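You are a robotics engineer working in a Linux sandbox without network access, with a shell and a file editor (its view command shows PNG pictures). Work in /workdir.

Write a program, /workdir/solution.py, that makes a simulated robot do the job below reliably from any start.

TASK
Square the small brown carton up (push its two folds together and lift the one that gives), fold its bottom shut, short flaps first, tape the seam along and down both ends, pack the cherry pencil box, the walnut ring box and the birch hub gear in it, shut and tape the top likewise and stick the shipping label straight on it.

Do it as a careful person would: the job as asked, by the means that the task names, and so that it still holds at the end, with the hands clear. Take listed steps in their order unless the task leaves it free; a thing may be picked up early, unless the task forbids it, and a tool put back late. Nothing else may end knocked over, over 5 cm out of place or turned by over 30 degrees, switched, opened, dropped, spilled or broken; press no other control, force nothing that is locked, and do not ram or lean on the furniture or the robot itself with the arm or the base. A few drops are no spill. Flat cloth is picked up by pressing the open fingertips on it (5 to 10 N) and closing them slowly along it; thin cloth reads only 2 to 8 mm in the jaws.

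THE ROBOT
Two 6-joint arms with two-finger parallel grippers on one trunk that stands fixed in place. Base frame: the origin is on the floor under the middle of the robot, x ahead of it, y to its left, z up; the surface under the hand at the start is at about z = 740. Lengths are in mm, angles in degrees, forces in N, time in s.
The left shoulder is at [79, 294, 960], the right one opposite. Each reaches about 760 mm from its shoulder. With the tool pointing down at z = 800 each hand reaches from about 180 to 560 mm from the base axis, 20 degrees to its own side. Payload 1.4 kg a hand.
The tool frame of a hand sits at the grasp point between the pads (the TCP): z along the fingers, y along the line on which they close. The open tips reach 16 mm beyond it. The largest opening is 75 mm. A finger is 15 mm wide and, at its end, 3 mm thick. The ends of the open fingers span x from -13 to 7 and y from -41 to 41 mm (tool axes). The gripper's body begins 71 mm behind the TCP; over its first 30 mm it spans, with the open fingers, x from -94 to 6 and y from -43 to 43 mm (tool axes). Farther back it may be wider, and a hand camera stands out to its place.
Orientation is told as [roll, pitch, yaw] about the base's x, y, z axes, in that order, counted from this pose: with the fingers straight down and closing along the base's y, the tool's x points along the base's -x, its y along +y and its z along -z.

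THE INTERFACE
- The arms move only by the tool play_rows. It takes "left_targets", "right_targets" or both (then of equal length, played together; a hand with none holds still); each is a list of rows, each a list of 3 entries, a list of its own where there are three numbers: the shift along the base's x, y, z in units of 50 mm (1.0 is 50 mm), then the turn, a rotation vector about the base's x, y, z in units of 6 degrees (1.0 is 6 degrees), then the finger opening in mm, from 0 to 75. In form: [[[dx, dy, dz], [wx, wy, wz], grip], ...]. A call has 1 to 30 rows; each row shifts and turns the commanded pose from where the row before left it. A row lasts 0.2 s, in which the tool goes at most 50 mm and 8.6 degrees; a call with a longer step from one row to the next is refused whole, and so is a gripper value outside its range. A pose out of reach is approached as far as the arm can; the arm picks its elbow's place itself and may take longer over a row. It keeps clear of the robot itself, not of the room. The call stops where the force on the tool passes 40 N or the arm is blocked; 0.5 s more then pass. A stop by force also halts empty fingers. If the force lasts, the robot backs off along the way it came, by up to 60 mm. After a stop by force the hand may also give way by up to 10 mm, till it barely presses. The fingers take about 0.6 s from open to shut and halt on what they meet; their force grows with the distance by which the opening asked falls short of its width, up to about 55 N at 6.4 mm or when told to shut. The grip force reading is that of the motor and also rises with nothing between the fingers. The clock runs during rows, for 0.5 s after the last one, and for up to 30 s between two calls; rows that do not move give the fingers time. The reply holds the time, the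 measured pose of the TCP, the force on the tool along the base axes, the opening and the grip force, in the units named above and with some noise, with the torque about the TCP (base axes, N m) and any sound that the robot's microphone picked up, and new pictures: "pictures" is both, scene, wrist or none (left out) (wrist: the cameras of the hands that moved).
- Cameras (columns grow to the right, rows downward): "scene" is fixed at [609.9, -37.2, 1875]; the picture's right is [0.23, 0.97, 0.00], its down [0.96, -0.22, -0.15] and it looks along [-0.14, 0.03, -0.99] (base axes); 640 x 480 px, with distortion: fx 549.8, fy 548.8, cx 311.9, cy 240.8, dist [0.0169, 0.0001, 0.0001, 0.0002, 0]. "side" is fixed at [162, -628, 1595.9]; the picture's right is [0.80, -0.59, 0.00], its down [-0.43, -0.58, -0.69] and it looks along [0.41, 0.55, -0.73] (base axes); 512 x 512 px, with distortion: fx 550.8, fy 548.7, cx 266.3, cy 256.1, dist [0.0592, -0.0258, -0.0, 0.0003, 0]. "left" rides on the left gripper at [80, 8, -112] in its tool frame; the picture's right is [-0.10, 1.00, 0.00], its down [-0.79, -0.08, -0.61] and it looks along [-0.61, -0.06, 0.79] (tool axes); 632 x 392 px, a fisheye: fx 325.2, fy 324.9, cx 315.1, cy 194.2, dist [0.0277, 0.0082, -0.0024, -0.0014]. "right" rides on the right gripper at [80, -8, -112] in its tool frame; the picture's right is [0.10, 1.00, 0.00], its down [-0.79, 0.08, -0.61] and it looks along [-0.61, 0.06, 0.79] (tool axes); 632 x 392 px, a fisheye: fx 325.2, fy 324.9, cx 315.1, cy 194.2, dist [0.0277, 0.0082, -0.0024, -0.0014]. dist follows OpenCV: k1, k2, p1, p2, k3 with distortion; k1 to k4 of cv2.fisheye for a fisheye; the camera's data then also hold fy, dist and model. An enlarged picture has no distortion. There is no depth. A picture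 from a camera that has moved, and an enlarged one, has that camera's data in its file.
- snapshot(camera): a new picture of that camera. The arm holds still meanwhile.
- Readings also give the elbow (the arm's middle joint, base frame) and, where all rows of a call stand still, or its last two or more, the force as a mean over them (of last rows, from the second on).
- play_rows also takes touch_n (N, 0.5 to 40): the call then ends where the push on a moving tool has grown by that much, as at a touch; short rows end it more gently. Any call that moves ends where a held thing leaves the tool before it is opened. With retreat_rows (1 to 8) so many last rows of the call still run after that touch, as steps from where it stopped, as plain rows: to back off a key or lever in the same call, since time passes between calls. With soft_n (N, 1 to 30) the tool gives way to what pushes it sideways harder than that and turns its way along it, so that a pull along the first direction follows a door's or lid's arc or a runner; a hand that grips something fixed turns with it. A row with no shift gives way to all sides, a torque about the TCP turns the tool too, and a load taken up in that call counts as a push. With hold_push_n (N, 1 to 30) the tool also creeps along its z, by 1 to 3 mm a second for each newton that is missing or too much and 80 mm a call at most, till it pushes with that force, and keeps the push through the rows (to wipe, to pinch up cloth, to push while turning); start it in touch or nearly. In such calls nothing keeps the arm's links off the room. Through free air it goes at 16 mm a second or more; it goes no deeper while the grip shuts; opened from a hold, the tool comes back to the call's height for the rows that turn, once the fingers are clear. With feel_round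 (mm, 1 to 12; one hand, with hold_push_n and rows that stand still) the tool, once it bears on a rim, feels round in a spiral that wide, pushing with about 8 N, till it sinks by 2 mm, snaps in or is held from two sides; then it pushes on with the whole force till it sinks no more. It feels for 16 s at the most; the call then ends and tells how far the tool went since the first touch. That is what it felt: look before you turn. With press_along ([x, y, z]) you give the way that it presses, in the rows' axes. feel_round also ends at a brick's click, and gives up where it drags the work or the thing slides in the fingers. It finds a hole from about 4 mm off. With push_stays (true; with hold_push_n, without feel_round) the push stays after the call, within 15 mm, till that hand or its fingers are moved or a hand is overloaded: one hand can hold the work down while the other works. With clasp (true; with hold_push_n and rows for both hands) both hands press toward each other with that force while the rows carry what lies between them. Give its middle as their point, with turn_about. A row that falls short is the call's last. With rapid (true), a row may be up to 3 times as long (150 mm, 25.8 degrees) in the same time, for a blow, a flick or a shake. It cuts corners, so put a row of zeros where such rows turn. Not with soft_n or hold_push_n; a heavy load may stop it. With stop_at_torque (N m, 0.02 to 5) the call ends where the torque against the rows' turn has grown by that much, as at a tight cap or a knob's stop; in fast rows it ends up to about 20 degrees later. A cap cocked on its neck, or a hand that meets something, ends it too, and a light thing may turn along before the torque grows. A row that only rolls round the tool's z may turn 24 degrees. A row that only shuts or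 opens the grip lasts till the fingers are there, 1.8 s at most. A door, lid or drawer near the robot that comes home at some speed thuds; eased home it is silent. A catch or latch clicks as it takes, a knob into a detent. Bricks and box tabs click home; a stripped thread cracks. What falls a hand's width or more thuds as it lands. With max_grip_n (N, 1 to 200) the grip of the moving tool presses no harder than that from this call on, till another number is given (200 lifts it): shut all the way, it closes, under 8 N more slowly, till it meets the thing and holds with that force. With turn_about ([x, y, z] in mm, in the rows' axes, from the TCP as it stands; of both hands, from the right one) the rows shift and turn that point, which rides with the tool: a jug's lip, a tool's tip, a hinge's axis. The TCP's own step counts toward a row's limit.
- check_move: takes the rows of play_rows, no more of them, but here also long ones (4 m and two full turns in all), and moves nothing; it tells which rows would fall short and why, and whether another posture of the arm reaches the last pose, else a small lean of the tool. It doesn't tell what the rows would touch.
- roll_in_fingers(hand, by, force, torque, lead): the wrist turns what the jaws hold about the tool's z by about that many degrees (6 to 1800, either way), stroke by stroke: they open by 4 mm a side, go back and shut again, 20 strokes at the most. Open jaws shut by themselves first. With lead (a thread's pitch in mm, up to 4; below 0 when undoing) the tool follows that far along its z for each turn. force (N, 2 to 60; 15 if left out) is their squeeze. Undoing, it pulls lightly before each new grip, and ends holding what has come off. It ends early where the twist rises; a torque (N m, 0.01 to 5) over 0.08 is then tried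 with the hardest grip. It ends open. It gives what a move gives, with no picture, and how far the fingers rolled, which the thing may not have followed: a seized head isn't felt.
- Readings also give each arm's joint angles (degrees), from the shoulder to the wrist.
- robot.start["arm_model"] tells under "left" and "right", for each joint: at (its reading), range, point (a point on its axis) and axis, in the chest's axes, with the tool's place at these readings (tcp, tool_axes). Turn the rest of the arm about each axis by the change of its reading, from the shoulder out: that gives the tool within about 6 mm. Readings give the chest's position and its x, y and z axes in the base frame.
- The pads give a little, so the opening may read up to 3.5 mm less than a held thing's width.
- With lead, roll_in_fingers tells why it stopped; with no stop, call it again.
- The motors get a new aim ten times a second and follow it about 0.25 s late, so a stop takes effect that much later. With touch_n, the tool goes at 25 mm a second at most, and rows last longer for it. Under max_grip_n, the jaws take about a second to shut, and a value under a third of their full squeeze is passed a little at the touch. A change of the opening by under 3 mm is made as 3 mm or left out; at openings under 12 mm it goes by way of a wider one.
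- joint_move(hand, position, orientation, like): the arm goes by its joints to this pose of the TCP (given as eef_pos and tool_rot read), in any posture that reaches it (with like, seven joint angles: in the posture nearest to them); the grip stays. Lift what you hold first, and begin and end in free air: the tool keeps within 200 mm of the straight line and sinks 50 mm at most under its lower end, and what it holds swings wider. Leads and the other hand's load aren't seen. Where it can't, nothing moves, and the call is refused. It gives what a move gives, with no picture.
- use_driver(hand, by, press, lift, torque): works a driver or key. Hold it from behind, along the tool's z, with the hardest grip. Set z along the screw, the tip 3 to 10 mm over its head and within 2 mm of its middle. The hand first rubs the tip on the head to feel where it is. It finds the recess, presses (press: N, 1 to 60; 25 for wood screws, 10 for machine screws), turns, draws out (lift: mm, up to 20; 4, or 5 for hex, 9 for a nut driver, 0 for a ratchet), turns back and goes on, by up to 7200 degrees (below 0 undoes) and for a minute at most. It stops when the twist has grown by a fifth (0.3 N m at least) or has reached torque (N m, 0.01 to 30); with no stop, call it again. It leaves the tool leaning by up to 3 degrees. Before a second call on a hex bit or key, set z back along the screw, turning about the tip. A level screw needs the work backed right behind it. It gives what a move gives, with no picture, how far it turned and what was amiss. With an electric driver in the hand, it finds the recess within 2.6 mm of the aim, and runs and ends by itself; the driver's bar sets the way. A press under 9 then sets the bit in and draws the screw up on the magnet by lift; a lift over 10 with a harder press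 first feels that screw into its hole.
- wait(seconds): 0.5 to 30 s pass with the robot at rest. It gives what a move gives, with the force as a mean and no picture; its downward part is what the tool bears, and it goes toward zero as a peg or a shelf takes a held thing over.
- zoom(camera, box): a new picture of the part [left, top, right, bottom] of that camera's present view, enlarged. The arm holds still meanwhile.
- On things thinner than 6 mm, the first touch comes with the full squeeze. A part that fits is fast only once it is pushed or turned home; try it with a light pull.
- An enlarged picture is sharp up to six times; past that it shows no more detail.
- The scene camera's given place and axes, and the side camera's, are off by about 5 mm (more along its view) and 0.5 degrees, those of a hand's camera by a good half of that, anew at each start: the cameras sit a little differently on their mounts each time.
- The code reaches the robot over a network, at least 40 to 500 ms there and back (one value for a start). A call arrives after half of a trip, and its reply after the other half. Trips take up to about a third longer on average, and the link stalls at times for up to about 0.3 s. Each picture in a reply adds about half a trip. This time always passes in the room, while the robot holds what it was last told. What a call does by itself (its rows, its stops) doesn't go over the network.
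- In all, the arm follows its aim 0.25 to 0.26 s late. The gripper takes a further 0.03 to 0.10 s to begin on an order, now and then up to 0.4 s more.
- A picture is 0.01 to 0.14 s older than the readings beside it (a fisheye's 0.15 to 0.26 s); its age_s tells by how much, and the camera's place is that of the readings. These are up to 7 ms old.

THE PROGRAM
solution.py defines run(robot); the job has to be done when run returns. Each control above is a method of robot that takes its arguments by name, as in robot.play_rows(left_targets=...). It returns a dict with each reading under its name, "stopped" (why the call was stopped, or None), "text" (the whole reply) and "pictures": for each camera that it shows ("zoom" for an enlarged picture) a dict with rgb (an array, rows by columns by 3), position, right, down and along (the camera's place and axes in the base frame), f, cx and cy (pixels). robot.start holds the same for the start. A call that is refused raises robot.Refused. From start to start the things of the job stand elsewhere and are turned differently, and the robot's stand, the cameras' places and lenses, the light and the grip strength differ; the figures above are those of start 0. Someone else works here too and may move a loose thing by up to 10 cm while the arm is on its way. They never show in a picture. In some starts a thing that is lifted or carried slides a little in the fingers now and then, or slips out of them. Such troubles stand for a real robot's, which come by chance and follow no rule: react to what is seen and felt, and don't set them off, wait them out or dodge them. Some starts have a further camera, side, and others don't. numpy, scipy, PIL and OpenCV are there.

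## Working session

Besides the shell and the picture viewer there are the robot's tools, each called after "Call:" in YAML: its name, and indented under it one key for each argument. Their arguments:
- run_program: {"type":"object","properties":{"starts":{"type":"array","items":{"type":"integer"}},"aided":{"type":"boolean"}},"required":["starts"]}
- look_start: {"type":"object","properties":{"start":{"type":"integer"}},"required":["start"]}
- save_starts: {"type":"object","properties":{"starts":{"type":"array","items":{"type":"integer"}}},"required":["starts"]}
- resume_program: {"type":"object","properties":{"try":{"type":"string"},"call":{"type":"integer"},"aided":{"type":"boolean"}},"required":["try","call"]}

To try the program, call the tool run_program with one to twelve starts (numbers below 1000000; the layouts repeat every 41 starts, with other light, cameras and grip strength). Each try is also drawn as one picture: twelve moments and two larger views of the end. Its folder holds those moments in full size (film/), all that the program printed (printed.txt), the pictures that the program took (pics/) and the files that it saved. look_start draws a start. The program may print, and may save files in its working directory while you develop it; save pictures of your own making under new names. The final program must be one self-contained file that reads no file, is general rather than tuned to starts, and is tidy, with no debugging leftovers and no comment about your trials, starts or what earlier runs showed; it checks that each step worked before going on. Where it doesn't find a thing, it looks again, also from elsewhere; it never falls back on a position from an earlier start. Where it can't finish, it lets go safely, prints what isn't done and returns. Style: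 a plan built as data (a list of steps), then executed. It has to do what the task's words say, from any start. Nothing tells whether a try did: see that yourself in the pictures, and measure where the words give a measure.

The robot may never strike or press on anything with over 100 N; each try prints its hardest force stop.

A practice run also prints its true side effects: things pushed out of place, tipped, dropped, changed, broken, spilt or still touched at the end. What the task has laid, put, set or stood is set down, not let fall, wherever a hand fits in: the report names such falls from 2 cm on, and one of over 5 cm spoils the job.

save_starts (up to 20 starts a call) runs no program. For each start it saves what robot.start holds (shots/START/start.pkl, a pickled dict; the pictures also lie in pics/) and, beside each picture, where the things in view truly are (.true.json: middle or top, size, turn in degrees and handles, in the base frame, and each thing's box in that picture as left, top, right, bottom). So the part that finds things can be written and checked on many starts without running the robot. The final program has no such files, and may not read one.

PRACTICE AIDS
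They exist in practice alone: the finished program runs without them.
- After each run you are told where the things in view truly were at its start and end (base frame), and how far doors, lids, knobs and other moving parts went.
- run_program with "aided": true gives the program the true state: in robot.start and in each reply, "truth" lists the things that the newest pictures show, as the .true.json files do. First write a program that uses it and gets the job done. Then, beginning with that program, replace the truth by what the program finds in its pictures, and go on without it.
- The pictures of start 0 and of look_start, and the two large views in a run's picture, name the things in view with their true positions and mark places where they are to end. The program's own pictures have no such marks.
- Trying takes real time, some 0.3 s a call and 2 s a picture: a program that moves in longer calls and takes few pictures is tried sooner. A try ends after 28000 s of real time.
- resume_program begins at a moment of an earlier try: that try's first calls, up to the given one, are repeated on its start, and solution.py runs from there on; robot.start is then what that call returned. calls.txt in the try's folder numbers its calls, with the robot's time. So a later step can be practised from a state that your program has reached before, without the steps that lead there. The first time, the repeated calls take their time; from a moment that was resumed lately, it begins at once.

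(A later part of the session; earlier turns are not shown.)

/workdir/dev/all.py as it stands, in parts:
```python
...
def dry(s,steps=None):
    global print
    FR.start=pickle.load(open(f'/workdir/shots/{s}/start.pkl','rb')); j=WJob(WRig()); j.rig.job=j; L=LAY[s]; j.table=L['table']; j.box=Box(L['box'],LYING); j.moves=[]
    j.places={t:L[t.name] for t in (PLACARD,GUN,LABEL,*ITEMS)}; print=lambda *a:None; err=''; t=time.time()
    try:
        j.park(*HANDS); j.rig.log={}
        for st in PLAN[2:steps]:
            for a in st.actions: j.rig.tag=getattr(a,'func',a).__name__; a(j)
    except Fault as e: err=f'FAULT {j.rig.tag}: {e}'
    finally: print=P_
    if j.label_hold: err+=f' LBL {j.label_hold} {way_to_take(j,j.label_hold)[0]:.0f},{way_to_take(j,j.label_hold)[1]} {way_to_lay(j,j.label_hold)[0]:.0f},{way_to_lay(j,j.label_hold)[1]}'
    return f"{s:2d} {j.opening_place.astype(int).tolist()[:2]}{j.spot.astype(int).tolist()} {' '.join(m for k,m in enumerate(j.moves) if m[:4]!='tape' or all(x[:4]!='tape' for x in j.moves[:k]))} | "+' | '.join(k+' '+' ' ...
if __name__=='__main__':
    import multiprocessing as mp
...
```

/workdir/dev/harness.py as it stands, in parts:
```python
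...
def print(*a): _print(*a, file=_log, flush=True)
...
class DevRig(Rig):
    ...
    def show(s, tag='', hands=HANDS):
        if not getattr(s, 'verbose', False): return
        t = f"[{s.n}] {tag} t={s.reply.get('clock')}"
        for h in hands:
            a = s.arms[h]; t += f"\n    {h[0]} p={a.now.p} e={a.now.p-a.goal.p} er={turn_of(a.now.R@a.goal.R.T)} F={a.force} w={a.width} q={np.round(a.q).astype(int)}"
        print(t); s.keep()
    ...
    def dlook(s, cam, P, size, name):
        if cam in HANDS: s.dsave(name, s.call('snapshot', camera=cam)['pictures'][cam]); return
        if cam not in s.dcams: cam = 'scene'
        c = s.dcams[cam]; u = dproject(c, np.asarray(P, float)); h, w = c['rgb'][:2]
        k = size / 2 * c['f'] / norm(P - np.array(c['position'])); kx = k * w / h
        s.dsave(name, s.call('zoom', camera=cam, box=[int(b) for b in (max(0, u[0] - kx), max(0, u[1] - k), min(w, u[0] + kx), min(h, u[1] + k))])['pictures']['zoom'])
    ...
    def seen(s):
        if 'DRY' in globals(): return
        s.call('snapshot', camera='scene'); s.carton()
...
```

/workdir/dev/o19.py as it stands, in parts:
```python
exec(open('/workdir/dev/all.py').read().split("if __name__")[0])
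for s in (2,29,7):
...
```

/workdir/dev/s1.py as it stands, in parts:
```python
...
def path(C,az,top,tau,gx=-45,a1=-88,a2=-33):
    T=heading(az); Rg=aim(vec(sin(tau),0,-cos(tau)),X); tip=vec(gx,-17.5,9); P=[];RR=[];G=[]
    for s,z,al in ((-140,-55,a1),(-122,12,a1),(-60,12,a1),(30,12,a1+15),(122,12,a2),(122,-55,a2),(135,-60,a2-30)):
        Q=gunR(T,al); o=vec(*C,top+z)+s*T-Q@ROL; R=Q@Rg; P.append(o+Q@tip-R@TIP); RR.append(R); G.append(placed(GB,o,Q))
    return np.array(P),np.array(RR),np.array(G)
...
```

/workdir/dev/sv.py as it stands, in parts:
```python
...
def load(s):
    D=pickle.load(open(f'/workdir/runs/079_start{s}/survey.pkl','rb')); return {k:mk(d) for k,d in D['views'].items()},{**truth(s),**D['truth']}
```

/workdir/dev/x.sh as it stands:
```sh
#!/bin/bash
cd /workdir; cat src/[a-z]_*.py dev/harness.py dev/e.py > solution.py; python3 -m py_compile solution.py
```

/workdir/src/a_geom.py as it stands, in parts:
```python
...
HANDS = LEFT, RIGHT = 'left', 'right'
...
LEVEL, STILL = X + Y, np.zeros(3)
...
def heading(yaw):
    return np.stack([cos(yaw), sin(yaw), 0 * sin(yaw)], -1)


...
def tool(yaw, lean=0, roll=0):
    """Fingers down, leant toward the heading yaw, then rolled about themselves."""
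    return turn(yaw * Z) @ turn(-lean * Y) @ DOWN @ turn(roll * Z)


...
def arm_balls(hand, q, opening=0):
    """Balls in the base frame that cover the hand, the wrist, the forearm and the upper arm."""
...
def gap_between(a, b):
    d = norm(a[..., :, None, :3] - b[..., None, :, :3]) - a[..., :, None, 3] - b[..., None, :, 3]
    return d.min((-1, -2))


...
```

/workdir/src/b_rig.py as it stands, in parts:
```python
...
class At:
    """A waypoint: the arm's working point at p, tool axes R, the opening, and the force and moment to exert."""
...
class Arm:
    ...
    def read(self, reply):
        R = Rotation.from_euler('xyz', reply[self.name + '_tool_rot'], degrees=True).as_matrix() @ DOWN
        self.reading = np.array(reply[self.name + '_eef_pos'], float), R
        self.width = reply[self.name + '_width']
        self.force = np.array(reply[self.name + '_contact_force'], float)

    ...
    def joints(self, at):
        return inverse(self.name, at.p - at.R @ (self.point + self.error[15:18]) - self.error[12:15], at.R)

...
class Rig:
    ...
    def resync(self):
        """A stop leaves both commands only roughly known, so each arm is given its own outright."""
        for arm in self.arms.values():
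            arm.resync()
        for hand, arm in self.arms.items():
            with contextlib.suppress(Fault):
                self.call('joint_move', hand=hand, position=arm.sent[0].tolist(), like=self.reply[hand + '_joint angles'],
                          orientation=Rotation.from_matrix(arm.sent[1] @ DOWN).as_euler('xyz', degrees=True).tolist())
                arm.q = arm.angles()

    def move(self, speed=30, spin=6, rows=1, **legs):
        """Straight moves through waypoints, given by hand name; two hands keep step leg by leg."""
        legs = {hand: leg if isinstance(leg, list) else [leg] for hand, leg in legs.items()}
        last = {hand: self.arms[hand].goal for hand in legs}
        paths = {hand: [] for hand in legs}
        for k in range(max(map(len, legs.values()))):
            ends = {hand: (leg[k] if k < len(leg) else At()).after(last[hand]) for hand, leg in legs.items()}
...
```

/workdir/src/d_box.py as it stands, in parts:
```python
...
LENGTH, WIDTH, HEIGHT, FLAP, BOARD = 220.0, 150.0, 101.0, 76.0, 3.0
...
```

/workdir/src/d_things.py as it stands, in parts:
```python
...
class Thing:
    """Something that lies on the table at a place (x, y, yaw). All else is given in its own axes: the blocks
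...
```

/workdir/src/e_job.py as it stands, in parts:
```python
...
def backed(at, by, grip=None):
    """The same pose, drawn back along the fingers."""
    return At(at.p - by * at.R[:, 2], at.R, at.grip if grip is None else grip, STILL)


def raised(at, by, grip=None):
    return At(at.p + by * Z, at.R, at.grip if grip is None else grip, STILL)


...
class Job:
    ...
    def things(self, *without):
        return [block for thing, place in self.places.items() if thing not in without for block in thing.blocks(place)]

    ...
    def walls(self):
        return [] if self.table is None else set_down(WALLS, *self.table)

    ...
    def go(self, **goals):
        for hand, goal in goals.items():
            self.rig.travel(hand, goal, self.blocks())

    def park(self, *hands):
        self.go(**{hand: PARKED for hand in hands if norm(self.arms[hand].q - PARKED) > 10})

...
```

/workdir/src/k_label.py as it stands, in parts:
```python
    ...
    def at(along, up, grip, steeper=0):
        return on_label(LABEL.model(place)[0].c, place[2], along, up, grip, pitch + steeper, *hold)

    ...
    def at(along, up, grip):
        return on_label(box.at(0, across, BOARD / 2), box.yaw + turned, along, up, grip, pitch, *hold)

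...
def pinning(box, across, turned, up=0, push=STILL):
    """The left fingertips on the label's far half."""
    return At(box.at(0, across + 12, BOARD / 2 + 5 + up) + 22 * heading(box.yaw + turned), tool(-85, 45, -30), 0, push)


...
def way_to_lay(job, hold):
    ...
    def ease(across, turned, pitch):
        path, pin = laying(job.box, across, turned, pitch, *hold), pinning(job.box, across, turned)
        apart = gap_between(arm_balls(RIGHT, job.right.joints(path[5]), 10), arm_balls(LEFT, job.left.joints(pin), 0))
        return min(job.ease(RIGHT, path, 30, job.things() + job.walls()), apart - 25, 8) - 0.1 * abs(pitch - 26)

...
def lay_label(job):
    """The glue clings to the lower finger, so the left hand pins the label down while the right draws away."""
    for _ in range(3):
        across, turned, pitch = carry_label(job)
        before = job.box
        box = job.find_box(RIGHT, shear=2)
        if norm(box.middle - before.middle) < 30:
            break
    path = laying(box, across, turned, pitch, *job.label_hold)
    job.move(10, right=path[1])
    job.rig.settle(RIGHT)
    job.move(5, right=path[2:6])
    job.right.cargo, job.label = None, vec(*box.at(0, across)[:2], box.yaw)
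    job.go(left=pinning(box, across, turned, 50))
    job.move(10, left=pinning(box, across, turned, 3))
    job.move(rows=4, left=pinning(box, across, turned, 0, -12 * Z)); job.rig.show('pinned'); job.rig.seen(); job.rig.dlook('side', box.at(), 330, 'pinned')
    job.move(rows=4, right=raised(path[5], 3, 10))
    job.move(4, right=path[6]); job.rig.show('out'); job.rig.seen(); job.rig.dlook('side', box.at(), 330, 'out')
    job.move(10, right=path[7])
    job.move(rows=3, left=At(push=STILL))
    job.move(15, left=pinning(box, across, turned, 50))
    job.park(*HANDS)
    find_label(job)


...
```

```bash
cd /workdir; python3 - <<'E'
p='src/k_label.py'; s=open(p).read()
s=s.replace("At(box.at(0, across + 12, BOARD / 2 + 5 + up) + 22 * heading(box.yaw + turned), tool(-85, 45, -30), 0, push)","At(box.at(0, across + 22, BOARD / 2 + 6 + up) + 22 * heading(box.yaw + turned), tool(-90, 54), 0, push)")
s=s.replace("""        apart = gap_between(arm_balls(RIGHT, job.right.joints(path[5]), 10), arm_balls(LEFT, job.left.joints(pin), 0))
        return min(job.ease(RIGHT, path, 30, job.things() + job.walls()), apart - 25, 8) - 0.1 * abs(pitch - 26)""",
"""        apart = gap_between(arm_balls(RIGHT, job.right.joints(path[5]), 10) * (1, 1, 1, 1.5), arm_balls(LEFT, job.left.joints(pin)))
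        return min(job.ease(RIGHT, path, 30, job.things() + job.walls()), apart / 2 - 15, 8) - 0.1 * abs(pitch - 26)""")
s=s.replace("""    job.go(left=pinning(box, across, turned, 50))
    job.move(10, left=pinning(box, across, turned, 3))
    job.move(rows=4, left=pinning(box, across, turned, 0, -12 * Z)); job.rig.show('pinned'); job.rig.seen(); job.rig.dlook('side', box.at(), 330, 'pinned')
    job.move(rows=4, right=raised(path[5], 3, 10))
    job.move(4, right=path[6]); job.rig.show('out'); job.rig.seen(); job.rig.dlook('side', box.at(), 330, 'out')
    job.move(10, right=path[7])
    job.move(rows=3, left=At(push=STILL))
    job.move(15, left=pinning(box, across, turned, 50))
    job.park(*HANDS)
""","""    with contextlib.suppress(Fault):
        job.go(left=backed(pinning(box, across, turned, 15), 45))
        job.move(10, left=[pinning(box, across, turned, 15), pinning(box, across, turned, 3)])
        job.move(rows=4, left=pinning(box, across, turned, 0, -12 * Z))
    job.rig.show('pinned'); job.rig.seen(); job.rig.dlook('side', box.at(), 330, 'pinned')
    job.move(rows=4, right=raised(path[5], 3, 10))
    job.move(4, right=path[6]); job.rig.show('out'); job.rig.seen(); job.rig.dlook('side', box.at(), 330, 'out')
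    job.move(rows=3, left=At(push=STILL))
    job.move(10, right=path[7], left=raised(backed(job.left.goal, 45), 15))
    job.park(*HANDS)
""")
open(p,'w').write(s)
E
bash dev/x.sh; time python3 dev/all.py 0 1 2 10 18 22 24 29 34 16 12 37| cut -c1-400 | sed 's/^\(..\)[^|]*|/\1 |/'; grep -n "== \[" runs/097_start61/log.txt | tail -5;  grep -n "== \[" runs/097_start46/log.txt | tail -3
```

```text
 0 |   LBL (20, -1) 8,28 5,(-35, 0, 23)
 1 |   LBL (-40, 1) 7,35 7,(35, 180, 37)
 2 |   LBL (20, -1) 7,35 5,(-35, 0, 23)
10 |   LBL (10, -1) 1,14 1,(-35, 0, 23)
18 |   LBL (20, -1) 5,21 5,(-35, 0, 23)
22 |   LBL (20, -1) 8,28 5,(-35, 0, 23)
24 | pack l:penc=8  LBL (10, -1) 5,21 1,(-35, 0, 23)
29 |   LBL (20, -1) 6,42 5,(35, 0, 23)
34 | return_gun rtrunk=9  LBL (20, -1) 8,28 5,(-35, 0, 23)
16 |   LBL (-50, 1) -1,42 8,(35, 180, 30)
12 | make_room l:wall=9 | turn_gun r:labe=3  LBL (-50, 1) 8,28 8,(35, 180, 30)
37 |   LBL (-50, 1) 8,28 8,(35, 180, 30)
333:== [668] 23 take the label off the feeder t=None
342:== [693] 24 lay the label on the carton t=None
345:== [706] 25 press the label down t=1313.2
361:== [760] 26 draw the hands clear t=None
362:== [760] END t=None
350:== [732] 21 see that the top stays shut t=1127.8
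353:== [734] 22 put the tape gun back t=None
358:== [753] 23 take the label off the feeder t=1161.4
real	0m47.511s
user	1m31.798s
sys	0m0.510s
```

```bash
cd /workdir; sed -i 's|apart / 2 - 15|apart / 2 - 19|' src/k_label.py; bash dev/x.sh; ls shots/13/pics; python3 - <<'E'
import pickle,numpy as np
np.set_printoptions(precision=0,suppress=True)
L=pickle.load(open('dev/lay.pkl','rb'))
for s in (13,0): print(s,L[s])
print([ (s,np.round(L[s]['table']).astype(int).tolist()) for s in range(40)])
E
cat src/j_pack.py src/e_survey.py; cp shots/13/pics/*scene.png dev/t.png
```

```text
000_left.json
000_left.png
000_left.true.json
000_right.json
000_right.png
000_right.true.json
000_scene.json
000_scene.png
000_scene.true.json
000_side.json
000_side.png
000_side.true.json
13 {'table': array([ 308., -404.,  -46.]), 'box': array([ 301., -249.,  -73.,    2.,    0.,    0.,    0.,    0.]), 'placard': array([ 551., -445.,  -41.]), 'pencil box': array([ 512.,   75., -103.]), 'ring box': array([ 302.,   22., -117.]), 'hub gear': array([ 572., -170.,  -34.]), 'label': array([  51., -570.,  -20.]), 'tape gun': array([-122., -614.,  -28.])}
0 {'table': array([544., -43.,   0.]), 'box': array([490., -22., -83.,   2.,   0.,   0.,   0.,   0.]), 'placard': array([764.,  37.,  -3.]), 'pencil box': array([ 389.,  367., -107.]), 'ring box': array([ 274.,  105., -179.]), 'hub gear': array([512., 337.,  19.]), 'label': array([ 649., -378.,  -26.]), 'tape gun': array([ 404., -473.,   -6.])}
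[(0, [544, -43, 0]), (1, [500, -4, 0]), (2, [532, -18, 0]), (3, [490, -41, 0]), (4, [598, -109, 0]), (5, [558, -127, 0]), (6, [642, -88, 0]), (7, [549, -57, 0]), (8, [646, 50, 0]), (9, [510, -89, 0]), (10, [651, -47, 0]), (11, [584, -125, 0]), (12, [504, -99, 0]), (13, [308, -404, -46]), (14, [596, -151, 0]), (15, [605, 5, 0]), (16, [502, -98, 0]), (17, [498, -102, 0]), (18, [648, 52, 0]), (19, [492, -97, 0]), (20, [509, -48, 0]), (21, [547, -60, 0]), (22, [595, -11, 0]), (23, [479, 18, 0]), (24, [547, 3, 0]), (25, [409, 53, 0]), (26, [591, -68, 0]), (27, [645, -104, 0]), (28, [482, -155, 0]), (29, [492, -57, 0]), (30, [631, -46, 0]), (31, [554, -1, 0]), (32, [479, -54, 0]), (33, [467, -108, 0]), (34, [552, 46, 0]), (35, [645, -106, 0]), (36, [542, -93, 0]), (37, [647, -56, 0]), (38, [524, -148, 0]), (39, [642, -94, 0])]

# ----------------------------------------------------------------------------- packing

def across(hand, thing, lean, x=0, tilt=0):
    """A hold across a thing, the fingers leaning along it, and tilted if need be."""
    return Hold(hand, thing, (x + 7 * sin(lean), 0, GRIP_HEIGHT[thing] + 7 * abs(sin(lean)) + 24 * abs(sin(tilt))),
                turn(tilt * X) @ aim(tan(lean) * X - Z, -X), worth=25 - 1.2 * abs(tilt))


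def all_holds(hand, thing):
    holds = [across(hand, thing, lean, x, tilt) for lean in (0, 20, 35, 48, -15) for x in (0, -40, 40) if abs(x) < thing.span / 3
             for tilt in ((0,) if thing is GEAR else (0, -19, 19))]
    by_hub = [Hold(hand, GEAR, (4, 0, 20), turn(a * Z) @ tool(0, lean), 25, 3) for a in (0, 15) for lean in (-15, 46, 49, 52)]
    return holds + by_hub * (thing is GEAR)


GRIP_HEIGHT = {PENCIL_BOX: 13, RING_BOX: 17, GEAR: 1}
PACKING = {GEAR: (across(LEFT, GEAR, 35), (77, 28), 14),                # the hold, the fingertips' place in the carton, their tilt
           RING_BOX: (across(LEFT, RING_BOX, 16, 20), (39, 30), 16),
           PENCIL_BOX: (across(LEFT, PENCIL_BOX, 35, 42), (72, -28), -12)}
FLOOR = TABLE + 2.5 * BOARD


def in_the_way(job):
    """Where the carton and the hands at it will sweep over the table, as long as it is still to be formed."""
    if job.box.stance == UPRIGHT:
        return []
    return [*(lying(*place, (390, 270, 60)) for place in np.linspace(job.box.numbers[:3], job.opening_place, 6)[1:]),
            lying(*job.opening_place, (530, 140, 60)), lying(*job.spot, WORK_YAW, (300, 230, 60)),
            lying(*FORMING[:2], FORMING[2] + 10, (430, 250, 60)), lying(*TURNING, (330, 220, 60))]


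def lies_ready(job, thing, place):
    """Whether the thing is out of the carton's way there, and the left hand can take it for packing."""
    box = job.box if job.box.stance == UPRIGHT else Box((*(TURNING + 15 * Y), 90, 0, 0, 0, 0), UPRIGHT)
    blocks = job.things(thing) + job.walls() + box.plates()
    return all(block.gap(thing.cover(place)) > 8 for block in in_the_way(job)) and any(
        PACKING[thing][0].ease(job, place + (0, 0, a), blocks) > 3 for a in range(0, 360, thing.period))


def lay_ready(job, thing):
    """Moves a thing, if need be from one hand to the other, to where it lies ready."""
    holds = {hand: all_holds(hand, thing) for hand in HANDS}
    for _ in range(3):
        blocks, start = job.blocks(thing), job.places[thing]
        if lies_ready(job, thing, start):
            return
        hand = LEFT if easiest(job, holds[LEFT]) else RIGHT
        job.park(OTHER[hand])
        hold = pick(job, *holds[hand])
        places = [vec(x, y, a) for x in range(240, 660, 20) for y in range(-100, 480, 20) for a in range(-90, 91, 30)]
        for place in sorted(places, key=lambda p: norm((p - (420, 330, 0)) * (1, 1, 0.3))):
            balls = thing.cover(place)
            if (job.margin(balls[:, :3]).min() > 55 and hold.ease(job, place, blocks) > 0 and min(block.gap(balls) for block in blocks) > 35
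                    and (hand == RIGHT or lies_ready(job, thing, place))):
                break
        else:
            place = start
        put(job, hold, place)
    raise Fault(f'there is no good place for the {thing.name}')


def make_room(job):
    for thing in sorted(ITEMS, key=lambda item: -job.places[item][1]):
        lay_ready(job, thing)
    job.park(*HANDS)


def inside(box, thing, up):
    """The thing held so high over its place in the carton; the hand leans so that it and its camera pass between the flaps."""
    hold, place, tilt = PACKING[thing]
    height = FLOOR + hold.tip[2] * cos(tilt) + thing.width / 2 * abs(sin(tilt)) + up
    return At(box.at(*place) * LEVEL + height * Z, turn(tilt * box.u) @ hold.at((0, 0, box.yaw)).R, None, STILL)


def bring_to_packing(job):
    poses = [inside(job.box, thing, up) for thing in PACKING for up in (0, 195)]
    if (np.abs(job.box.numbers[:3] - TURNING) > (25, 25, 8)).any() and job.ease(LEFT, poses, 75, job.things()) < 0:
        shift_box(job, TURNING)
        job.park(RIGHT)


def pack(job, thing):
    """Sets a thing down in the carton, on its bottom or on what lies there."""
    hold = PACKING[thing][0]
    lay_ready(job, thing)
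    pick(job, hold)
    box = job.approach(lambda box: {LEFT: inside(box, thing, 195)}, shear=2)
    check_hold(job, hold)
    job.move(15, left=[inside(box, thing, 185), inside(box, thing, 150)])
    for up in (110, 55):
        job.rig.settle(LEFT)
        job.move(8, left=inside(box, thing, up)); job.rig.show(f'in {up}', [LEFT]); job.rig.seen()
    job.move(6, left=inside(box, thing, 1)); job.rig.show('down', [LEFT]); job.rig.seen(); job.rig.dlook('side', job.box.at(), 330, 'in')
    job.rig.rest()
    short = job.left.now.p[2] - job.left.goal.p[2]
    if short > 35:
        raise Fault(f'the {thing.name} does not go down into the carton')
    if short > 10:
        job.move(6, left=inside(box, thing, short - 3))
    release(job, hold, 10)
    job.packed.append(thing)
    job.move(10, left=inside(box, thing, 185)); job.rig.seen()

# ----------------------------------------------------------------------------- the survey

LOOKOUTS = {LEFT: ((-120, 380), (60, 230)), RIGHT: ((-120, -430), (60, -230))}      # places on the table, in its axes


def find_table(job):
    """Finds the placard, and from there the table, whose back and left edges are walls."""
    def fitted(thing, views, guesses, reach):
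        found = [search(some, thing.model, guesses, grid(reach, 13), thing.kind, 13)[1] for some in (views, views[:1], views[1:3])]
        return job.eyes.locate(views, thing.model, found, (20, 20, 4), 0.45, kind=thing.kind)

    views = []
    for swing in (0, -25, 12):
        job.go(**dict.fromkeys(HANDS, PARKED - swing * np.eye(6)[0]))
        views = [job.eyes.look(camera) for camera in ('scene', *HANDS)] + views
        placard = fitted(PLACARD, views, [vec(700, -100, a) for a in range(-48, 49, 6)], 420)
        if placard is not None:
            job.places[PLACARD] = placard
            guesses = [placard - 220 * heading(placard[2]) + a * Z for a in range(-16, 17, 2)]
            job.table = fitted(TABLE_TOP, [view.without(job.things()) for view in views], guesses, 200)
            if job.table is not None:
                return
    raise Fault('the table is not to be seen')


def scan(job, view, thing, yaws):
    """The places on the table where a view may show a thing, each with how well it does."""
    step, view = np.clip(thing.span / 25, 5, 10), job.eyes.updated(view).without(job.loose())
    spots = grid(900, step) + job.table * LEVEL + TABLE * Z
    pixels = view.project(spots + thing.shape[0].c[2] * Z)
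    near = ndimage.maximum_filter(np.where(view.hidden, 0, view.image(thing.kind)), 15)
    spots = spots[view.shows(pixels) & (job.margin(spots) > 0) & (sample(near, pixels) > 0.4)]
    tiles = [spots[(spots // 200 == tile).all(1)] for tile in np.unique(spots // 200, axis=0)]
    return [search([view], thing.rough, [vec(*tile.mean(0)[:2], a) for a in yaws], tile - tile.mean(0), thing.kind, step) for tile in tiles]


def look_round(job, sights):
    views = [job.eyes.look()]
    for hand, spots in LOOKOUTS.items():
        for x, y in spots:
            target = set_down([standing(x, y, STILL)], *job.table)[0].c
            views.append(job.look_from_elsewhere(hand, target, sights.setdefault((x, y), []), distance=(400, 560), height=(45, 85)))
        job.park(hand)
    return views


def discover(job, thing, views, sights):
    """Searches the whole table for a thing, and has a closer look at the likeliest places."""
    yaws = job.table[2] + (np.arange(-54, 55, 6) if thing.period == 360 else np.arange(0, thing.period, 6))
    for looked in range(3):
        found = sorted(((*f, view) for view in views for f in scan(job, view, thing, yaws)), key=lambda f: -f[0])
        for score, job.places[thing], view in [f for f in found if f[0] > 0.45 - 0.06 * looked][:3]:
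            if job.fit_thing([view, job.eyes.look(around=thing.model(job.places[thing])[0].c, size=thing.span + 240)], thing, 0.66 - 0.06 * looked):
                return
            del job.places[thing]
        views[:] = views[-5:] + look_round(job, sights)
    raise Fault(f'the {thing.name} is not to be seen')


def survey(job):
    """Finds everything; what is found is left out of the search for the rest."""
    sights = {}
    views = look_round(job, sights)
    for thing in (FLAT_CARTON, GUN, LABEL, *ITEMS):
        discover(job, thing, views, sights)
    x, y, yaw = job.places.pop(FLAT_CARTON)
    job.box = max((flat_box(x, y, wrap(yaw + a)) for a in (0, 180)), key=lambda box: slots_shown(job, box, views))


def slots_shown(job, box, views):
    """How dark the flat carton is where the slots between its upper flaps should be."""
    points = np.array([[box.at(-35 + off, 3, up) for up in (*range(15, 70, 6), *range(-170, -110, 6))] for off in range(-15, 16)])
    darkness = []
    for view in map(job.eyes.updated, views):
        pixels = view.project(points)
        whole = view.shows(pixels).all(0)
        if whole.sum() > 6:
            profile = sample(view.rgb.sum(-1), pixels[:, whole]).mean(1)
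            darkness.append(1 - profile.min() / np.median(profile))
    return np.mean(darkness or [0])
```

View /workdir/dev/t.png

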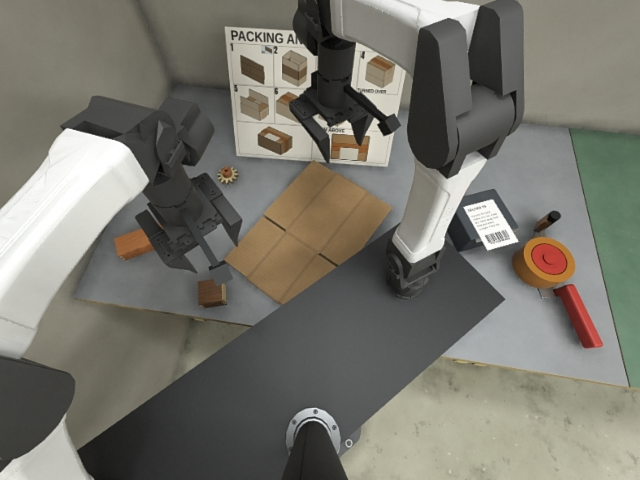

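```bash
cd /workdir; cat > dev/a13.py <<'E'
src=open('/workdir/dev/all.py').read().replace("if __name__=='__main__':","if 0:").replace("except Fault as e: err=","except Fault as e: P_(traceback.format_exc()[-900:], j.places, j.taken, j.held and (j.held.hand,j.held.tip)); err=")
exec(src)
Thing.__repr__=lambda s:s.name
print(dry(int(sys.argv[1])))
E
python3 dev/a13.py 13; cat src/f_form.py
```

```text
e 59, in lay_ready
    put(job, hold, place)
    ~~~^^^^^^^^^^^^^^^^^^
  File "<string>", line 44, in put
  File "/workdir/src/e_job.py", line 262, in put
    job.go(**{hand: hold.at(place, 50, 60)})
    ~~~~~~^^^^^^^^^^^^^^^^^^^^^^^^^^^^^^^^^^
  File "/workdir/src/e_job.py", line 67, in go
    self.rig.travel(hand, goal, self.blocks())
    ~~~~~~~~~~~~~~~^^^^^^^^^^^^^^^^^^^^^^^^^^^
  File "/workdir/src/b_rig.py", line 288, in travel
    self.glide(spin, **{hand: (self.route(hand, end, max(grip, arm.grip), blocks), grip)})
    ~~~~~~~~~~^^^^^^^^^^^^^^^^^^^^^^^^^^^^^^^^^^^^^^^^^^^^^^^^^^^^^^^^^^^^^^^^^^^^^^^^^^^^
  File "/workdir/src/b_rig.py", line 242, in glide
    self.play({hand: path + path[-1:] * (n - len(path)) for hand, path in paths.items()})
    ~~~~~~~~~^^^^^^^^^^^^^^^^^^^^^^^^^^^^^^^^^^^^^^^^^^^^^^^^^^^^^^^^^^^^^^^^^^^^^^^^^^^^
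  File "<string>", line 21, in play
Fault: reach
 {placard: array([ 551., -445.,  -41.]), tape gun: array([-122.3, -614.5,  -28. ]), label: array([  51., -570.,  -20.]), ring box: array([ 302.,   22., -117.]), hub gear: array([ 572., -170.,  -34.])} {pencil box: [array([512.,  75.,  77.])]} ('left', array([ 0. ,  0. , 20.8]))
13 [435, -30][432, -55]  | make_room lJ4=-23 FAULT make_room: reach

# ----------------------------------------------------------------------------- forming the carton

FORMING = 410, 0, -75                                   # where the tube is stood to be squared
OPENED = 14                                             # from this angle on a finger fits into the lying tube


def on_flat(hand, place, point, up=0, push=STILL):
    """The shut fingertips on a point of the flat carton, leaning as far as the arm's reach asks."""
    p = vec(*place[:2], TABLE + 10 + up) + turn(place[2] * Z) @ point
    way = p - vec(60, 300 * SIDE[hand], p[2])
    return At(p, tool(yaw_of(way), np.interp(norm(way), (250, 400, 680), (-10, 12, 48))), 0, push)


def next_stroke(job):
    """Places that bring the flat carton nearer to its goal, past the things around it; none once it is there."""
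    now = job.box.numbers[:3]
    off = (job.opening_place - now) * (1, 1, 0) + wrap(job.opening_place[2] - now[2]) * Z
    room = job.room(FLAT_CARTON.balls, now)
    if (np.abs(off) < (11, 15, 5)).all():
        return []
    steps = np.array([off * LEVEL + aside + a * np.clip(off[2], -42, 42) * Z for aside in grid(90, 15) for a in np.linspace(0, 1, 7)])
    parts = np.linspace(0, 1, 7)
    least = np.min([job.room(FLAT_CARTON.balls, now + t * steps) for t in parts[1:]], 0)
    cost = norm((off - steps) * (1, 1, 4)) + 20 * np.maximum(min(room, job.room(FLAT_CARTON.balls, now + off), 15) - 2 - least, 0)
    return [now + t * steps[cost.argmin()] for t in parts]


def slide_flat(job):
    """Slides the flat carton under the fingertips of both hands to where it can be opened."""
    def touching(place, *how):
        line = heading(-90 - (places[0][2] + places[-1][2]) / 2)
        return {hand: on_flat(hand, place, -SIDE[hand] * line / np.abs(line / (145, 98, 1)).max(), *how) for hand in HANDS}

    def dragging(before, place):
        ways = {hand: at.p - touching(before)[hand].p for hand, at in touching(place).items()}
        return {hand: At(at.p, at.R, push=4 * ways[hand] / max(norm(ways[hand]), 2) - 7 * Z) for hand, at in touching(place).items()}

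    for _ in range(8):
        if not (places := next_stroke(job)):
            return
        if norm(job.approach(lambda box: touching(box.numbers[:3], 70)).numbers[:3] - places[0]) > 12:
            continue
        job.move(15, **touching(places[0], 15))
        job.move(5, **touching(places[0]))
        job.move(rows=4, **touching(places[0], 0, -7 * Z)); job.rig.show('pressed')
        job.move(10, **together(*map(dragging, places, places[1:]))); job.rig.show('slid')
        for _ in range(2):
            lags = {hand: (at.p - job.arms[hand].now.p) * LEVEL for hand, at in touching(places[-1]).items()}
            if max(map(norm, lags.values())) > 6:
                job.move(10, **{hand: At(job.arms[hand].goal.p + np.clip(lag, -20, 20)) for hand, lag in lags.items()}); job.rig.show('more')
        job.move(rows=3, **touching(places[-1]))
        job.move(15, **touching(places[-1], 70))
        job.box = flat_box(*places[-1])
        job.park(*HANDS)
        job.find_box(*HANDS, free=HANDS)
    raise Fault('the flat carton does not follow the fingers')


def at_fold(box, hand, out, up):
    """The shut fingers beyond one fold of the flat carton, their flat side toward it."""
    inward, lean = SIDE[hand] * box.u, 30 * (hand == LEFT)
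    return At(box.middle * LEVEL - (186 + out) * inward + (TABLE + up) * Z, aim(tan(lean) * inward - Z, box.up), 0, STILL)


def open_flat(job):
    """Pushes the two folds together and lifts the right one, so that the carton opens into a tube."""
    def pressing(force):
        return At(foot, push=max(force - 7, 6) * u - 18 * Z)

    def lifting(angle, force=0, out=6):
        return At(corner + (out + WIDTH * cos(angle)) * u + (1 + WIDTH * sin(angle) - np.interp(angle, (10, 60), (0, 18))) * Z,
                  aim(-tan(np.interp(angle, (28, 70, 90), (0, 5, 20))) * u - Z, box.up), 0, -force * u)

    if job.box.shear > OPENED:
        return
    slide_flat(job)
    box = job.approach(lambda box: {hand: at_fold(box, hand, 20, 90) for hand in HANDS})
    job.move(**{hand: at_fold(box, hand, 20, 35) for hand in HANDS})
    if norm(job.find_box(*HANDS).middle - box.middle) > 20:
        raise Fault('the carton has been moved')
    box = job.box
    u, out = box.u, {LEFT: 10, RIGHT: 16}
    job.move(**{hand: at_fold(box, hand, out[hand], 12) for hand in HANDS})
    job.move(3, rows=5, **{hand: [at_fold(box, hand, out[hand], -3), At(push=-5 * Z)] for hand in HANDS})
    for hand in HANDS:
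        print('touch', hand, job.eyes.touched(hand, TABLE))
    foot = job.left.now.p
    job.move(8, rows=3, left=pressing(0), right=[at_fold(box, RIGHT, -4, 4), At(at_fold(box, RIGHT, -8, 3.5).p, push=-12 * u)])
    job.rig.show('pushed')
    job.rig.rest()
    tip, most = job.right.now.p, 29 - 5 * (job.attempt % 2)
    corner = box.middle * LEVEL + max(TABLE, tip[2] - 4) * Z + ((tip - box.middle) @ u - WIDTH - 3) * u
    angles = 2, 2.5, 3, 3.5, *np.arange(4, 9, 0.7), 11, 13, 16, *range(20, 86, 5)
    forces = np.interp(angles, (1.5, 4, 9, 16, 25, 35, 60, 75), (13, most, most, 22, 14, 10, 4, 2))
    job.move(left=[*map(pressing, forces)], right=[*map(lifting, angles, forces)])
    job.rig.show('up'); job.rig.seen()
    job.move(right=[*map(lifting, (70, 55, 40, 25)), lifting(20, out=46), raised(lifting(20, out=46), 110)])
    job.move(rows=3, left=At(push=STILL))
    job.move(left=At(job.left.goal.p - 25 * u + 110 * Z))
    middle = corner - (LENGTH - WIDTH * cos(26)) / 2 * u
    job.box = box.but(x=middle[0], y=middle[1], shear=26)
    if job.find_box(*HANDS, free=HANDS, shear=10).shear < OPENED:
        raise Fault('the carton stayed flat')


def stand_on_flaps(job):
    """Pinches the upper bottom flap of the lying tube and swings the tube onto its top flaps."""
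    def swinging(angle, way, up=0, grip=None, back=0):
        box, end = job.box, job.box.but(ON_FLAPS, **dict(zip(NUMBERS, FORMING)))
        u = heading(box.yaw + way * (end.yaw - box.yaw))
        rim = turn(-angle * u) @ np.cross(u, Z)
        hinge = (1 - way) * (box.crease(FAR)[0] - 40 * box.u) + way * (end.crease(FAR)[0] - 40 * end.u)
        hinge[2] = TABLE + (HEIGHT + FLAP) * sin(angle) + (5 + WIDTH * sin(box.shear)) * cos(angle) + up
        inward = -turn(-max(45 - angle, 0) * u) @ rim
        return At(hinge + 52 * rim - back * inward, aim(inward + tan(30) * u, -u), grip, STILL)

    job.park(RIGHT)
    job.approach(lambda box: {LEFT: swinging(0, 0, 50, 54, 22)}, shear=3)
    job.move(left=swinging(0, 0, -6, 54, 22))
    job.move(10, left=swinging(0, 0, -2, 54, -8))
    job.move(rows=5, left=swinging(0, 0, 18, 0, -4))
    job.rig.show('pinch')
    if job.left.width < 1.2:
        raise Fault('the fingers missed the bottom flap')
    job.move(20, left=[swinging(45, 0.1, 25), swinging(62, 0.6, 25), swinging(90, 1, 25)])
    job.move(8, left=swinging(90, 1, -1))
    job.move(rows=3, left=At(grip=30))
    job.move(left=backed(job.left.goal, 80))
    job.box = job.box.but(ON_FLAPS, **dict(zip(NUMBERS, FORMING)))
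    job.study_box([LEFT], 1, shear=5)


def on_diagonal(box, shear, out=0, up=0, force=0):
    """The sides of the shut fingers on the two sharp corners of the standing tube."""
    diagonal, poses = unit(LENGTH * box.u + WIDTH * box.s), {}
    ahead = cos(52) * np.cross(Z, diagonal) - sin(52) * Z
    half = np.hypot(LENGTH + WIDTH * cos(shear), WIDTH * sin(shear)) / 2
    for hand in HANDS:
        inward = SIDE[hand] * diagonal
        poses[hand] = At(box.middle - (half + 5 + out) * inward + 30 * ahead + up * Z,
                         aim(ahead + tan(17) * inward, np.cross(diagonal, -ahead)), 0, force * inward)
    return poses


def square_up(job):
    """Squeezes the long diagonal past square, so far that the tube springs back square."""
    shear = 145
    for attempt in range(4):
        box = job.approach(lambda box: on_diagonal(box, box.shear, 45, 60), shear=4)
        job.move(**on_diagonal(box, box.shear, 25))
        job.move(8, **together(on_diagonal(box, box.shear, 3),
                               *(on_diagonal(box, a, force=3) for a in np.linspace(box.shear + 15, shear, 4))))
        job.rig.show('squeezed'); job.rig.seen()
        job.move(10, **together(on_diagonal(box, 100), on_diagonal(box, 80, 25)))
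        job.move(**on_diagonal(box, 80, 45, 110))
        job.box = box.but(yaw=yaw_of(LENGTH * box.u + WIDTH * box.s) - atan2(WIDTH, LENGTH), shear=96)
        box = job.find_box(*HANDS, shear=10)
        if box.shear > 93:
            return
        shear += 98 - box.shear
    raise Fault('the carton does not stay square')
```

Call:
run_program:
  starts: [46,49,58,64,72,79,45,57,65,70,78,60]
  aided: true

```text
start 46: the program ran to its end; ended at 955 s after 592 calls; force stops 0; side effects: none; picture: runs/100_start46/film.png
truly, at the start (base frame, mm): cherry pencil box middle [311.0, 231.0, 757.0], turned 133.0 degrees; small brown carton inside top [359.0, -48.0, 818.0], turned -82.0 degrees; walnut ring box middle [244.0, 106.0, 760.0], turned 24.0 degrees; birch hub gear middle [506.0, 179.0, 754.0], turned -45.0 degrees; shipping label middle [509.0, -378.0, 815.0], turned -66.0 degrees; small brown carton front bottom flap middle [315.0, -54.0, 742.0], turned to 0.0 degrees (shut 90.0, open 0.0); small brown carton back bottom flap middle [336.0, -203.0, 751.0], turned to 0.0 degrees (shut 90.0, open 0.0); small brown carton left bottom flap middle [314.0, -19.0, 748.0], turned to 0.0 degrees (shut 90.0, open 0.0); small brown carton back wall middle [424.0, -190.0, 751.0], turned to 178.0 degrees (shut 90.0, open 0.0); small brown carton left wall middle [398.0, -7.0, 748.0], turned to 2.0 degrees (shut 90.0, open 0.0); small brown carton right bottom flap middle [345.0, -237.0, 744.0], turned to -0.0 degrees (shut 90.0, open 0.0); small brown carton right wall middle [429.0, -225.0, 744.0], turned to 2.0 degrees (shut 90.0, open 0.0); small brown carton front top flap middle [491.0, -29.0, 742.0], turned to 0.0 degrees (shut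 90.0, open 0.0); small brown carton left top flap middle [482.0, 5.0, 748.0], turned to 0.0 degrees (shut 90.0, open 0.0); small brown carton back top flap middle [512.0, -177.0, 751.0], turned to 0.0 degrees (shut 90.0, open 0.0); small brown carton right top flap middle [513.0, -212.0, 744.0], turned to -0.0 degrees (shut 90.0, open 0.0)
truly, at the end (base frame, mm): small brown carton middle [393.0, -119.0, 866.0], turned -41.0 degrees; cherry pencil box middle [418.0, 319.0, 757.0], turned 180.0 degrees; small brown carton inside top [443.0, -62.0, 911.0], turned -41.0 degrees; walnut ring box middle [285.0, 382.0, 760.0], turned 0.0 degrees; birch hub gear middle [417.0, 422.0, 754.0], turned -59.0 degrees; shipping label middle [509.0, -378.0, 815.0], turned -66.0 degrees; small brown carton front bottom flap middle [418.0, -91.0, 917.0], turned to 90.1 degrees (shut 90.0, open 0.0); small brown carton right bottom flap middle [500.0, -110.0, 913.0], turned to 90.0 degrees (shut 90.0, open 0.0); small brown carton right wall middle [529.0, -136.0, 866.0], turned to 88.8 degrees (shut 90.0, open 0.0); label feeder middle [533.0, -368.0, 777.0], turned -66.0 degrees; small brown carton left bottom flap middle [388.0, -15.0, 913.0], turned to 90.0 degrees (shut 90.0, open 0.0); red tape gun middle [419.0, -559.0, 769.0], turned 30.0 degrees; small brown carton front top flap middle [393.0, -120.0, 778.0], turned to -0.8 degrees (shut 90.0, open 0.0); small brown carton back bottom flap middle [471.0, -34.0, 917.0], turned to 90.3 degrees (shut 90.0, open 0.0); small brown carton left wall middle [360.0, 11.0, 866.0], turned to 88.8 degrees (shut 90.0, open 0.0); small brown carton right top flap middle [528.0, -136.0, 782.0], turned to 0.7 degrees (shut 90.0, open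 0.0)
truly, parts that move: small brown carton front bottom flap turns from 90 (shut) to 0 (open) degrees: 0 at the start, -7.8 to 90.3 on the way, 90.1 at the end; small brown carton back bottom flap turns from 90 (shut) to 0 (open) degrees: 0 at the start, -24.9 to 90.3 on the way, 90.3 at the end; small brown carton left bottom flap turns from 90 (shut) to 0 (open) degrees: 0 at the start, -6.1 to 164.8 on the way, 90 at the end; small brown carton back wall turns from 90 (shut) to 0 (open) degrees: 178 at the start, 45 to 178 on the way, 91.2 at the end; small brown carton left wall turns from 90 (shut) to 0 (open) degrees: 2 at the start, 2 to 135 on the way, 88.8 at the end; small brown carton right bottom flap turns from 90 (shut) to 0 (open) degrees: -0 at the start, -5.6 to 103.6 on the way, 90 at the end; small brown carton right wall turns from 90 (shut) to 0 (open) degrees: 2 at the start, 2 to 135 on the way, 88.8 at the end; small brown carton front top flap turns from 90 (shut) to 0 (open) degrees: 0 at the start, -0.8 to 3 on the way, -0.8 at the end

start 49: the program ran to its end; ended at 1258 s after 689 calls; force stops 0; side effects: none; picture: runs/100_start49/film.png
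truly, at the start (base frame, mm): small brown carton middle [472.0, 98.0, 742.0], turned -81.0 degrees; cherry pencil box middle [526.0, 416.0, 757.0], turned -50.0 degrees; small brown carton inside top [428.0, 91.0, 818.0], turned -81.0 degrees; walnut ring box middle [428.0, 280.0, 760.0], turned 1.0 degrees; birch hub gear middle [625.0, 263.0, 754.0], turned -1.0 degrees; shipping label middle [689.0, -297.0, 815.0], turned -65.0 degrees; small brown carton left bottom flap middle [383.0, 120.0, 748.0], turned to 0.0 degrees (shut 90.0, open 0.0); small brown carton back bottom flap middle [408.0, -64.0, 751.0], turned to 0.0 degrees (shut 90.0, open 0.0); small brown carton front bottom flap middle [384.0, 84.0, 742.0], turned to 0.0 degrees (shut 90.0, open 0.0); small brown carton right bottom flap middle [417.0, -98.0, 744.0], turned to -0.0 degrees (shut 90.0, open 0.0); small brown carton left wall middle [467.0, 133.0, 748.0], turned to 2.0 degrees (shut 90.0, open 0.0); small brown carton back wall middle [496.0, -50.0, 751.0], turned to 178.0 degrees (shut 90.0, open 0.0); small brown carton left top flap middle [551.0, 146.0, 748.0], turned to 0.0 degrees (shut 90.0, open 0.0); small brown carton right wall middle [501.0, -85.0, 744.0], turned to 2.0 degrees (shut 90.0, open 0.0); small brown carton front top flap middle [560.0, 112.0, 742.0], turned to 0.0 degrees (shut 90.0, open 0.0); small brown carton back top flap middle [583.0, -36.0, 751.0], turned to 0.0 degrees (shut 90.0, open 0.0)
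truly, at the end (base frame, mm): small brown carton middle [485.0, 1.0, 793.0], turned -33.0 degrees; cherry pencil box middle [443.0, -103.0, 764.0], turned -32.0 degrees; small brown carton inside top [443.0, -63.0, 748.0], turned -33.0 degrees; walnut ring box middle [466.0, -39.0, 764.0], turned -36.0 degrees; birch hub gear middle [515.0, -73.0, 762.0], turned -64.0 degrees; shipping label middle [689.0, -297.0, 815.0], turned -65.0 degrees; small brown carton back top flap middle [411.0, -114.0, 877.0], turned to 26.7 degrees (shut 90.0, open 0.0); small brown carton back wall middle [402.0, -128.0, 792.0], turned to 90.3 degrees (shut 90.0, open 0.0); red tape gun middle [498.0, -434.0, 769.0], turned 39.0 degrees; small brown carton right top flap middle [505.0, -105.0, 843.0], turned to 85.0 degrees (shut 90.0, open 0.0); small brown carton left top flap middle [382.0, -24.0, 840.0], turned to 88.9 degrees (shut 90.0, open 0.0); small brown carton front top flap middle [473.0, -18.0, 875.0], turned to 35.6 degrees (shut 90.0, open 0.0); small brown carton right wall middle [537.0, -125.0, 793.0], turned to 89.7 degrees (shut 90.0, open 0.0); small brown carton back bottom flap middle [423.0, -96.0, 742.0], turned to 89.6 degrees (shut 90.0, open 0.0); small brown carton right bottom flap middle [505.0, -104.0, 746.0], turned to 89.7 degrees (shut 90.0, open 0.0); small brown carton left wall middle [350.0, -2.0, 793.0], turned to 89.7 degrees (shut 90.0, open 0.0)
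truly, parts that move: small brown carton left bottom flap turns from 90 (shut) to 0 (open) degrees: 0 at the start, -5.9 to 166.1 on the way, 89.7 at the end; small brown carton back bottom flap turns from 90 (shut) to 0 (open) degrees: 0 at the start, -23.6 to 90.3 on the way, 89.6 at the end; small brown carton front bottom flap turns from 90 (shut) to 0 (open) degrees: 0 at the start, -4.4 to 90.4 on the way, 89.7 at the end; small brown carton right bottom flap turns from 90 (shut) to 0 (open) degrees: -0 at the start, -5.4 to 103.5 on the way, 89.7 at the end; small brown carton left wall turns from 90 (shut) to 0 (open) degrees: 2 at the start, 2 to 135 on the way, 89.7 at the end; small brown carton back wall turns from 90 (shut) to 0 (open) degrees: 178 at the start, 45 to 178 on the way, 90.3 at the end; small brown carton left top flap turns from 90 (shut) to 0 (open) degrees: 0 at the start, -1.6 to 164.6 on the way, 88.9 at the end; small brown carton right wall turns from 90 (shut) to 0 (open) degrees: 2 at the start, 2 to 135 on the way, 89.7 at the end

start 58: the program ran to its end; ended at 1285 s after 791 calls; force stops 0; side effects: none; picture: runs/100_start58/film.png
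truly, at the start (base frame, mm): small brown carton middle [261.0, -61.0, 742.0], turned -67.0 degrees; cherry pencil box middle [424.0, 274.0, 757.0], turned 63.0 degrees; small brown carton inside top [220.0, -79.0, 818.0], turned -67.0 degrees; walnut ring box middle [506.0, 101.0, 760.0], turned -8.0 degrees; birch hub gear middle [395.0, 130.0, 754.0], turned -115.0 degrees; shipping label middle [557.0, -389.0, 815.0], turned -102.0 degrees; small brown carton back wall middle [320.0, -199.0, 751.0], turned to 178.0 degrees (shut 90.0, open 0.0); small brown carton right wall middle [334.0, -231.0, 744.0], turned to 2.0 degrees (shut 90.0, open 0.0); small brown carton back top flap middle [402.0, -164.0, 751.0], turned to 0.0 degrees (shut 90.0, open 0.0); small brown carton back bottom flap middle [239.0, -234.0, 751.0], turned to 0.0 degrees (shut 90.0, open 0.0); small brown carton right top flap middle [412.0, -198.0, 744.0], turned to -0.0 degrees (shut 90.0, open 0.0); small brown carton right bottom flap middle [256.0, -265.0, 744.0], turned to -0.0 degrees (shut 90.0, open 0.0); small brown carton left top flap middle [325.0, 5.0, 748.0], turned to 0.0 degrees (shut 90.0, open 0.0); small brown carton left wall middle [247.0, -29.0, 748.0], turned to 2.0 degrees (shut 90.0, open 0.0); small brown carton front top flap middle [343.0, -26.0, 742.0], turned to 0.0 degrees (shut 90.0, open 0.0); small brown carton left bottom flap middle [169.0, -62.0, 748.0], turned to 0.0 degrees (shut 90.0, open 0.0)
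truly, at the end (base frame, mm): small brown carton middle [480.0, 5.0, 792.0], turned -41.0 degrees; cherry pencil box middle [435.0, -94.0, 764.0], turned -39.0 degrees; shipping label middle [411.0, -85.0, 845.0], turned -131.0 degrees; small brown carton back top flap middle [409.0, -86.0, 843.0], turned to 90.2 degrees (shut 90.0, open 0.0); small brown carton back wall middle [383.0, -115.0, 792.0], turned to 92.3 degrees (shut 90.0, open 0.0); small brown carton right top flap middle [486.0, -104.0, 839.0], turned to 89.9 degrees (shut 90.0, open 0.0); red tape gun middle [396.0, -568.0, 769.0], turned -2.0 degrees; label feeder middle [582.0, -394.0, 777.0], turned -102.0 degrees; small brown carton right wall middle [516.0, -129.0, 792.0], turned to 87.7 degrees (shut 90.0, open 0.0); small brown carton front top flap middle [455.0, -24.0, 843.0], turned to 90.2 degrees (shut 90.0, open 0.0); small brown carton left top flap middle [377.0, -5.0, 839.0], turned to 90.1 degrees (shut 90.0, open 0.0); small brown carton back bottom flap middle [409.0, -86.0, 742.0], turned to 90.0 degrees (shut 90.0, open 0.0); small brown carton left wall middle [347.0, 19.0, 792.0], turned to 87.7 degrees (shut 90.0, open 0.0); small brown carton right bottom flap middle [486.0, -104.0, 745.0], turned to 89.7 degrees (shut 90.0, open 0.0)
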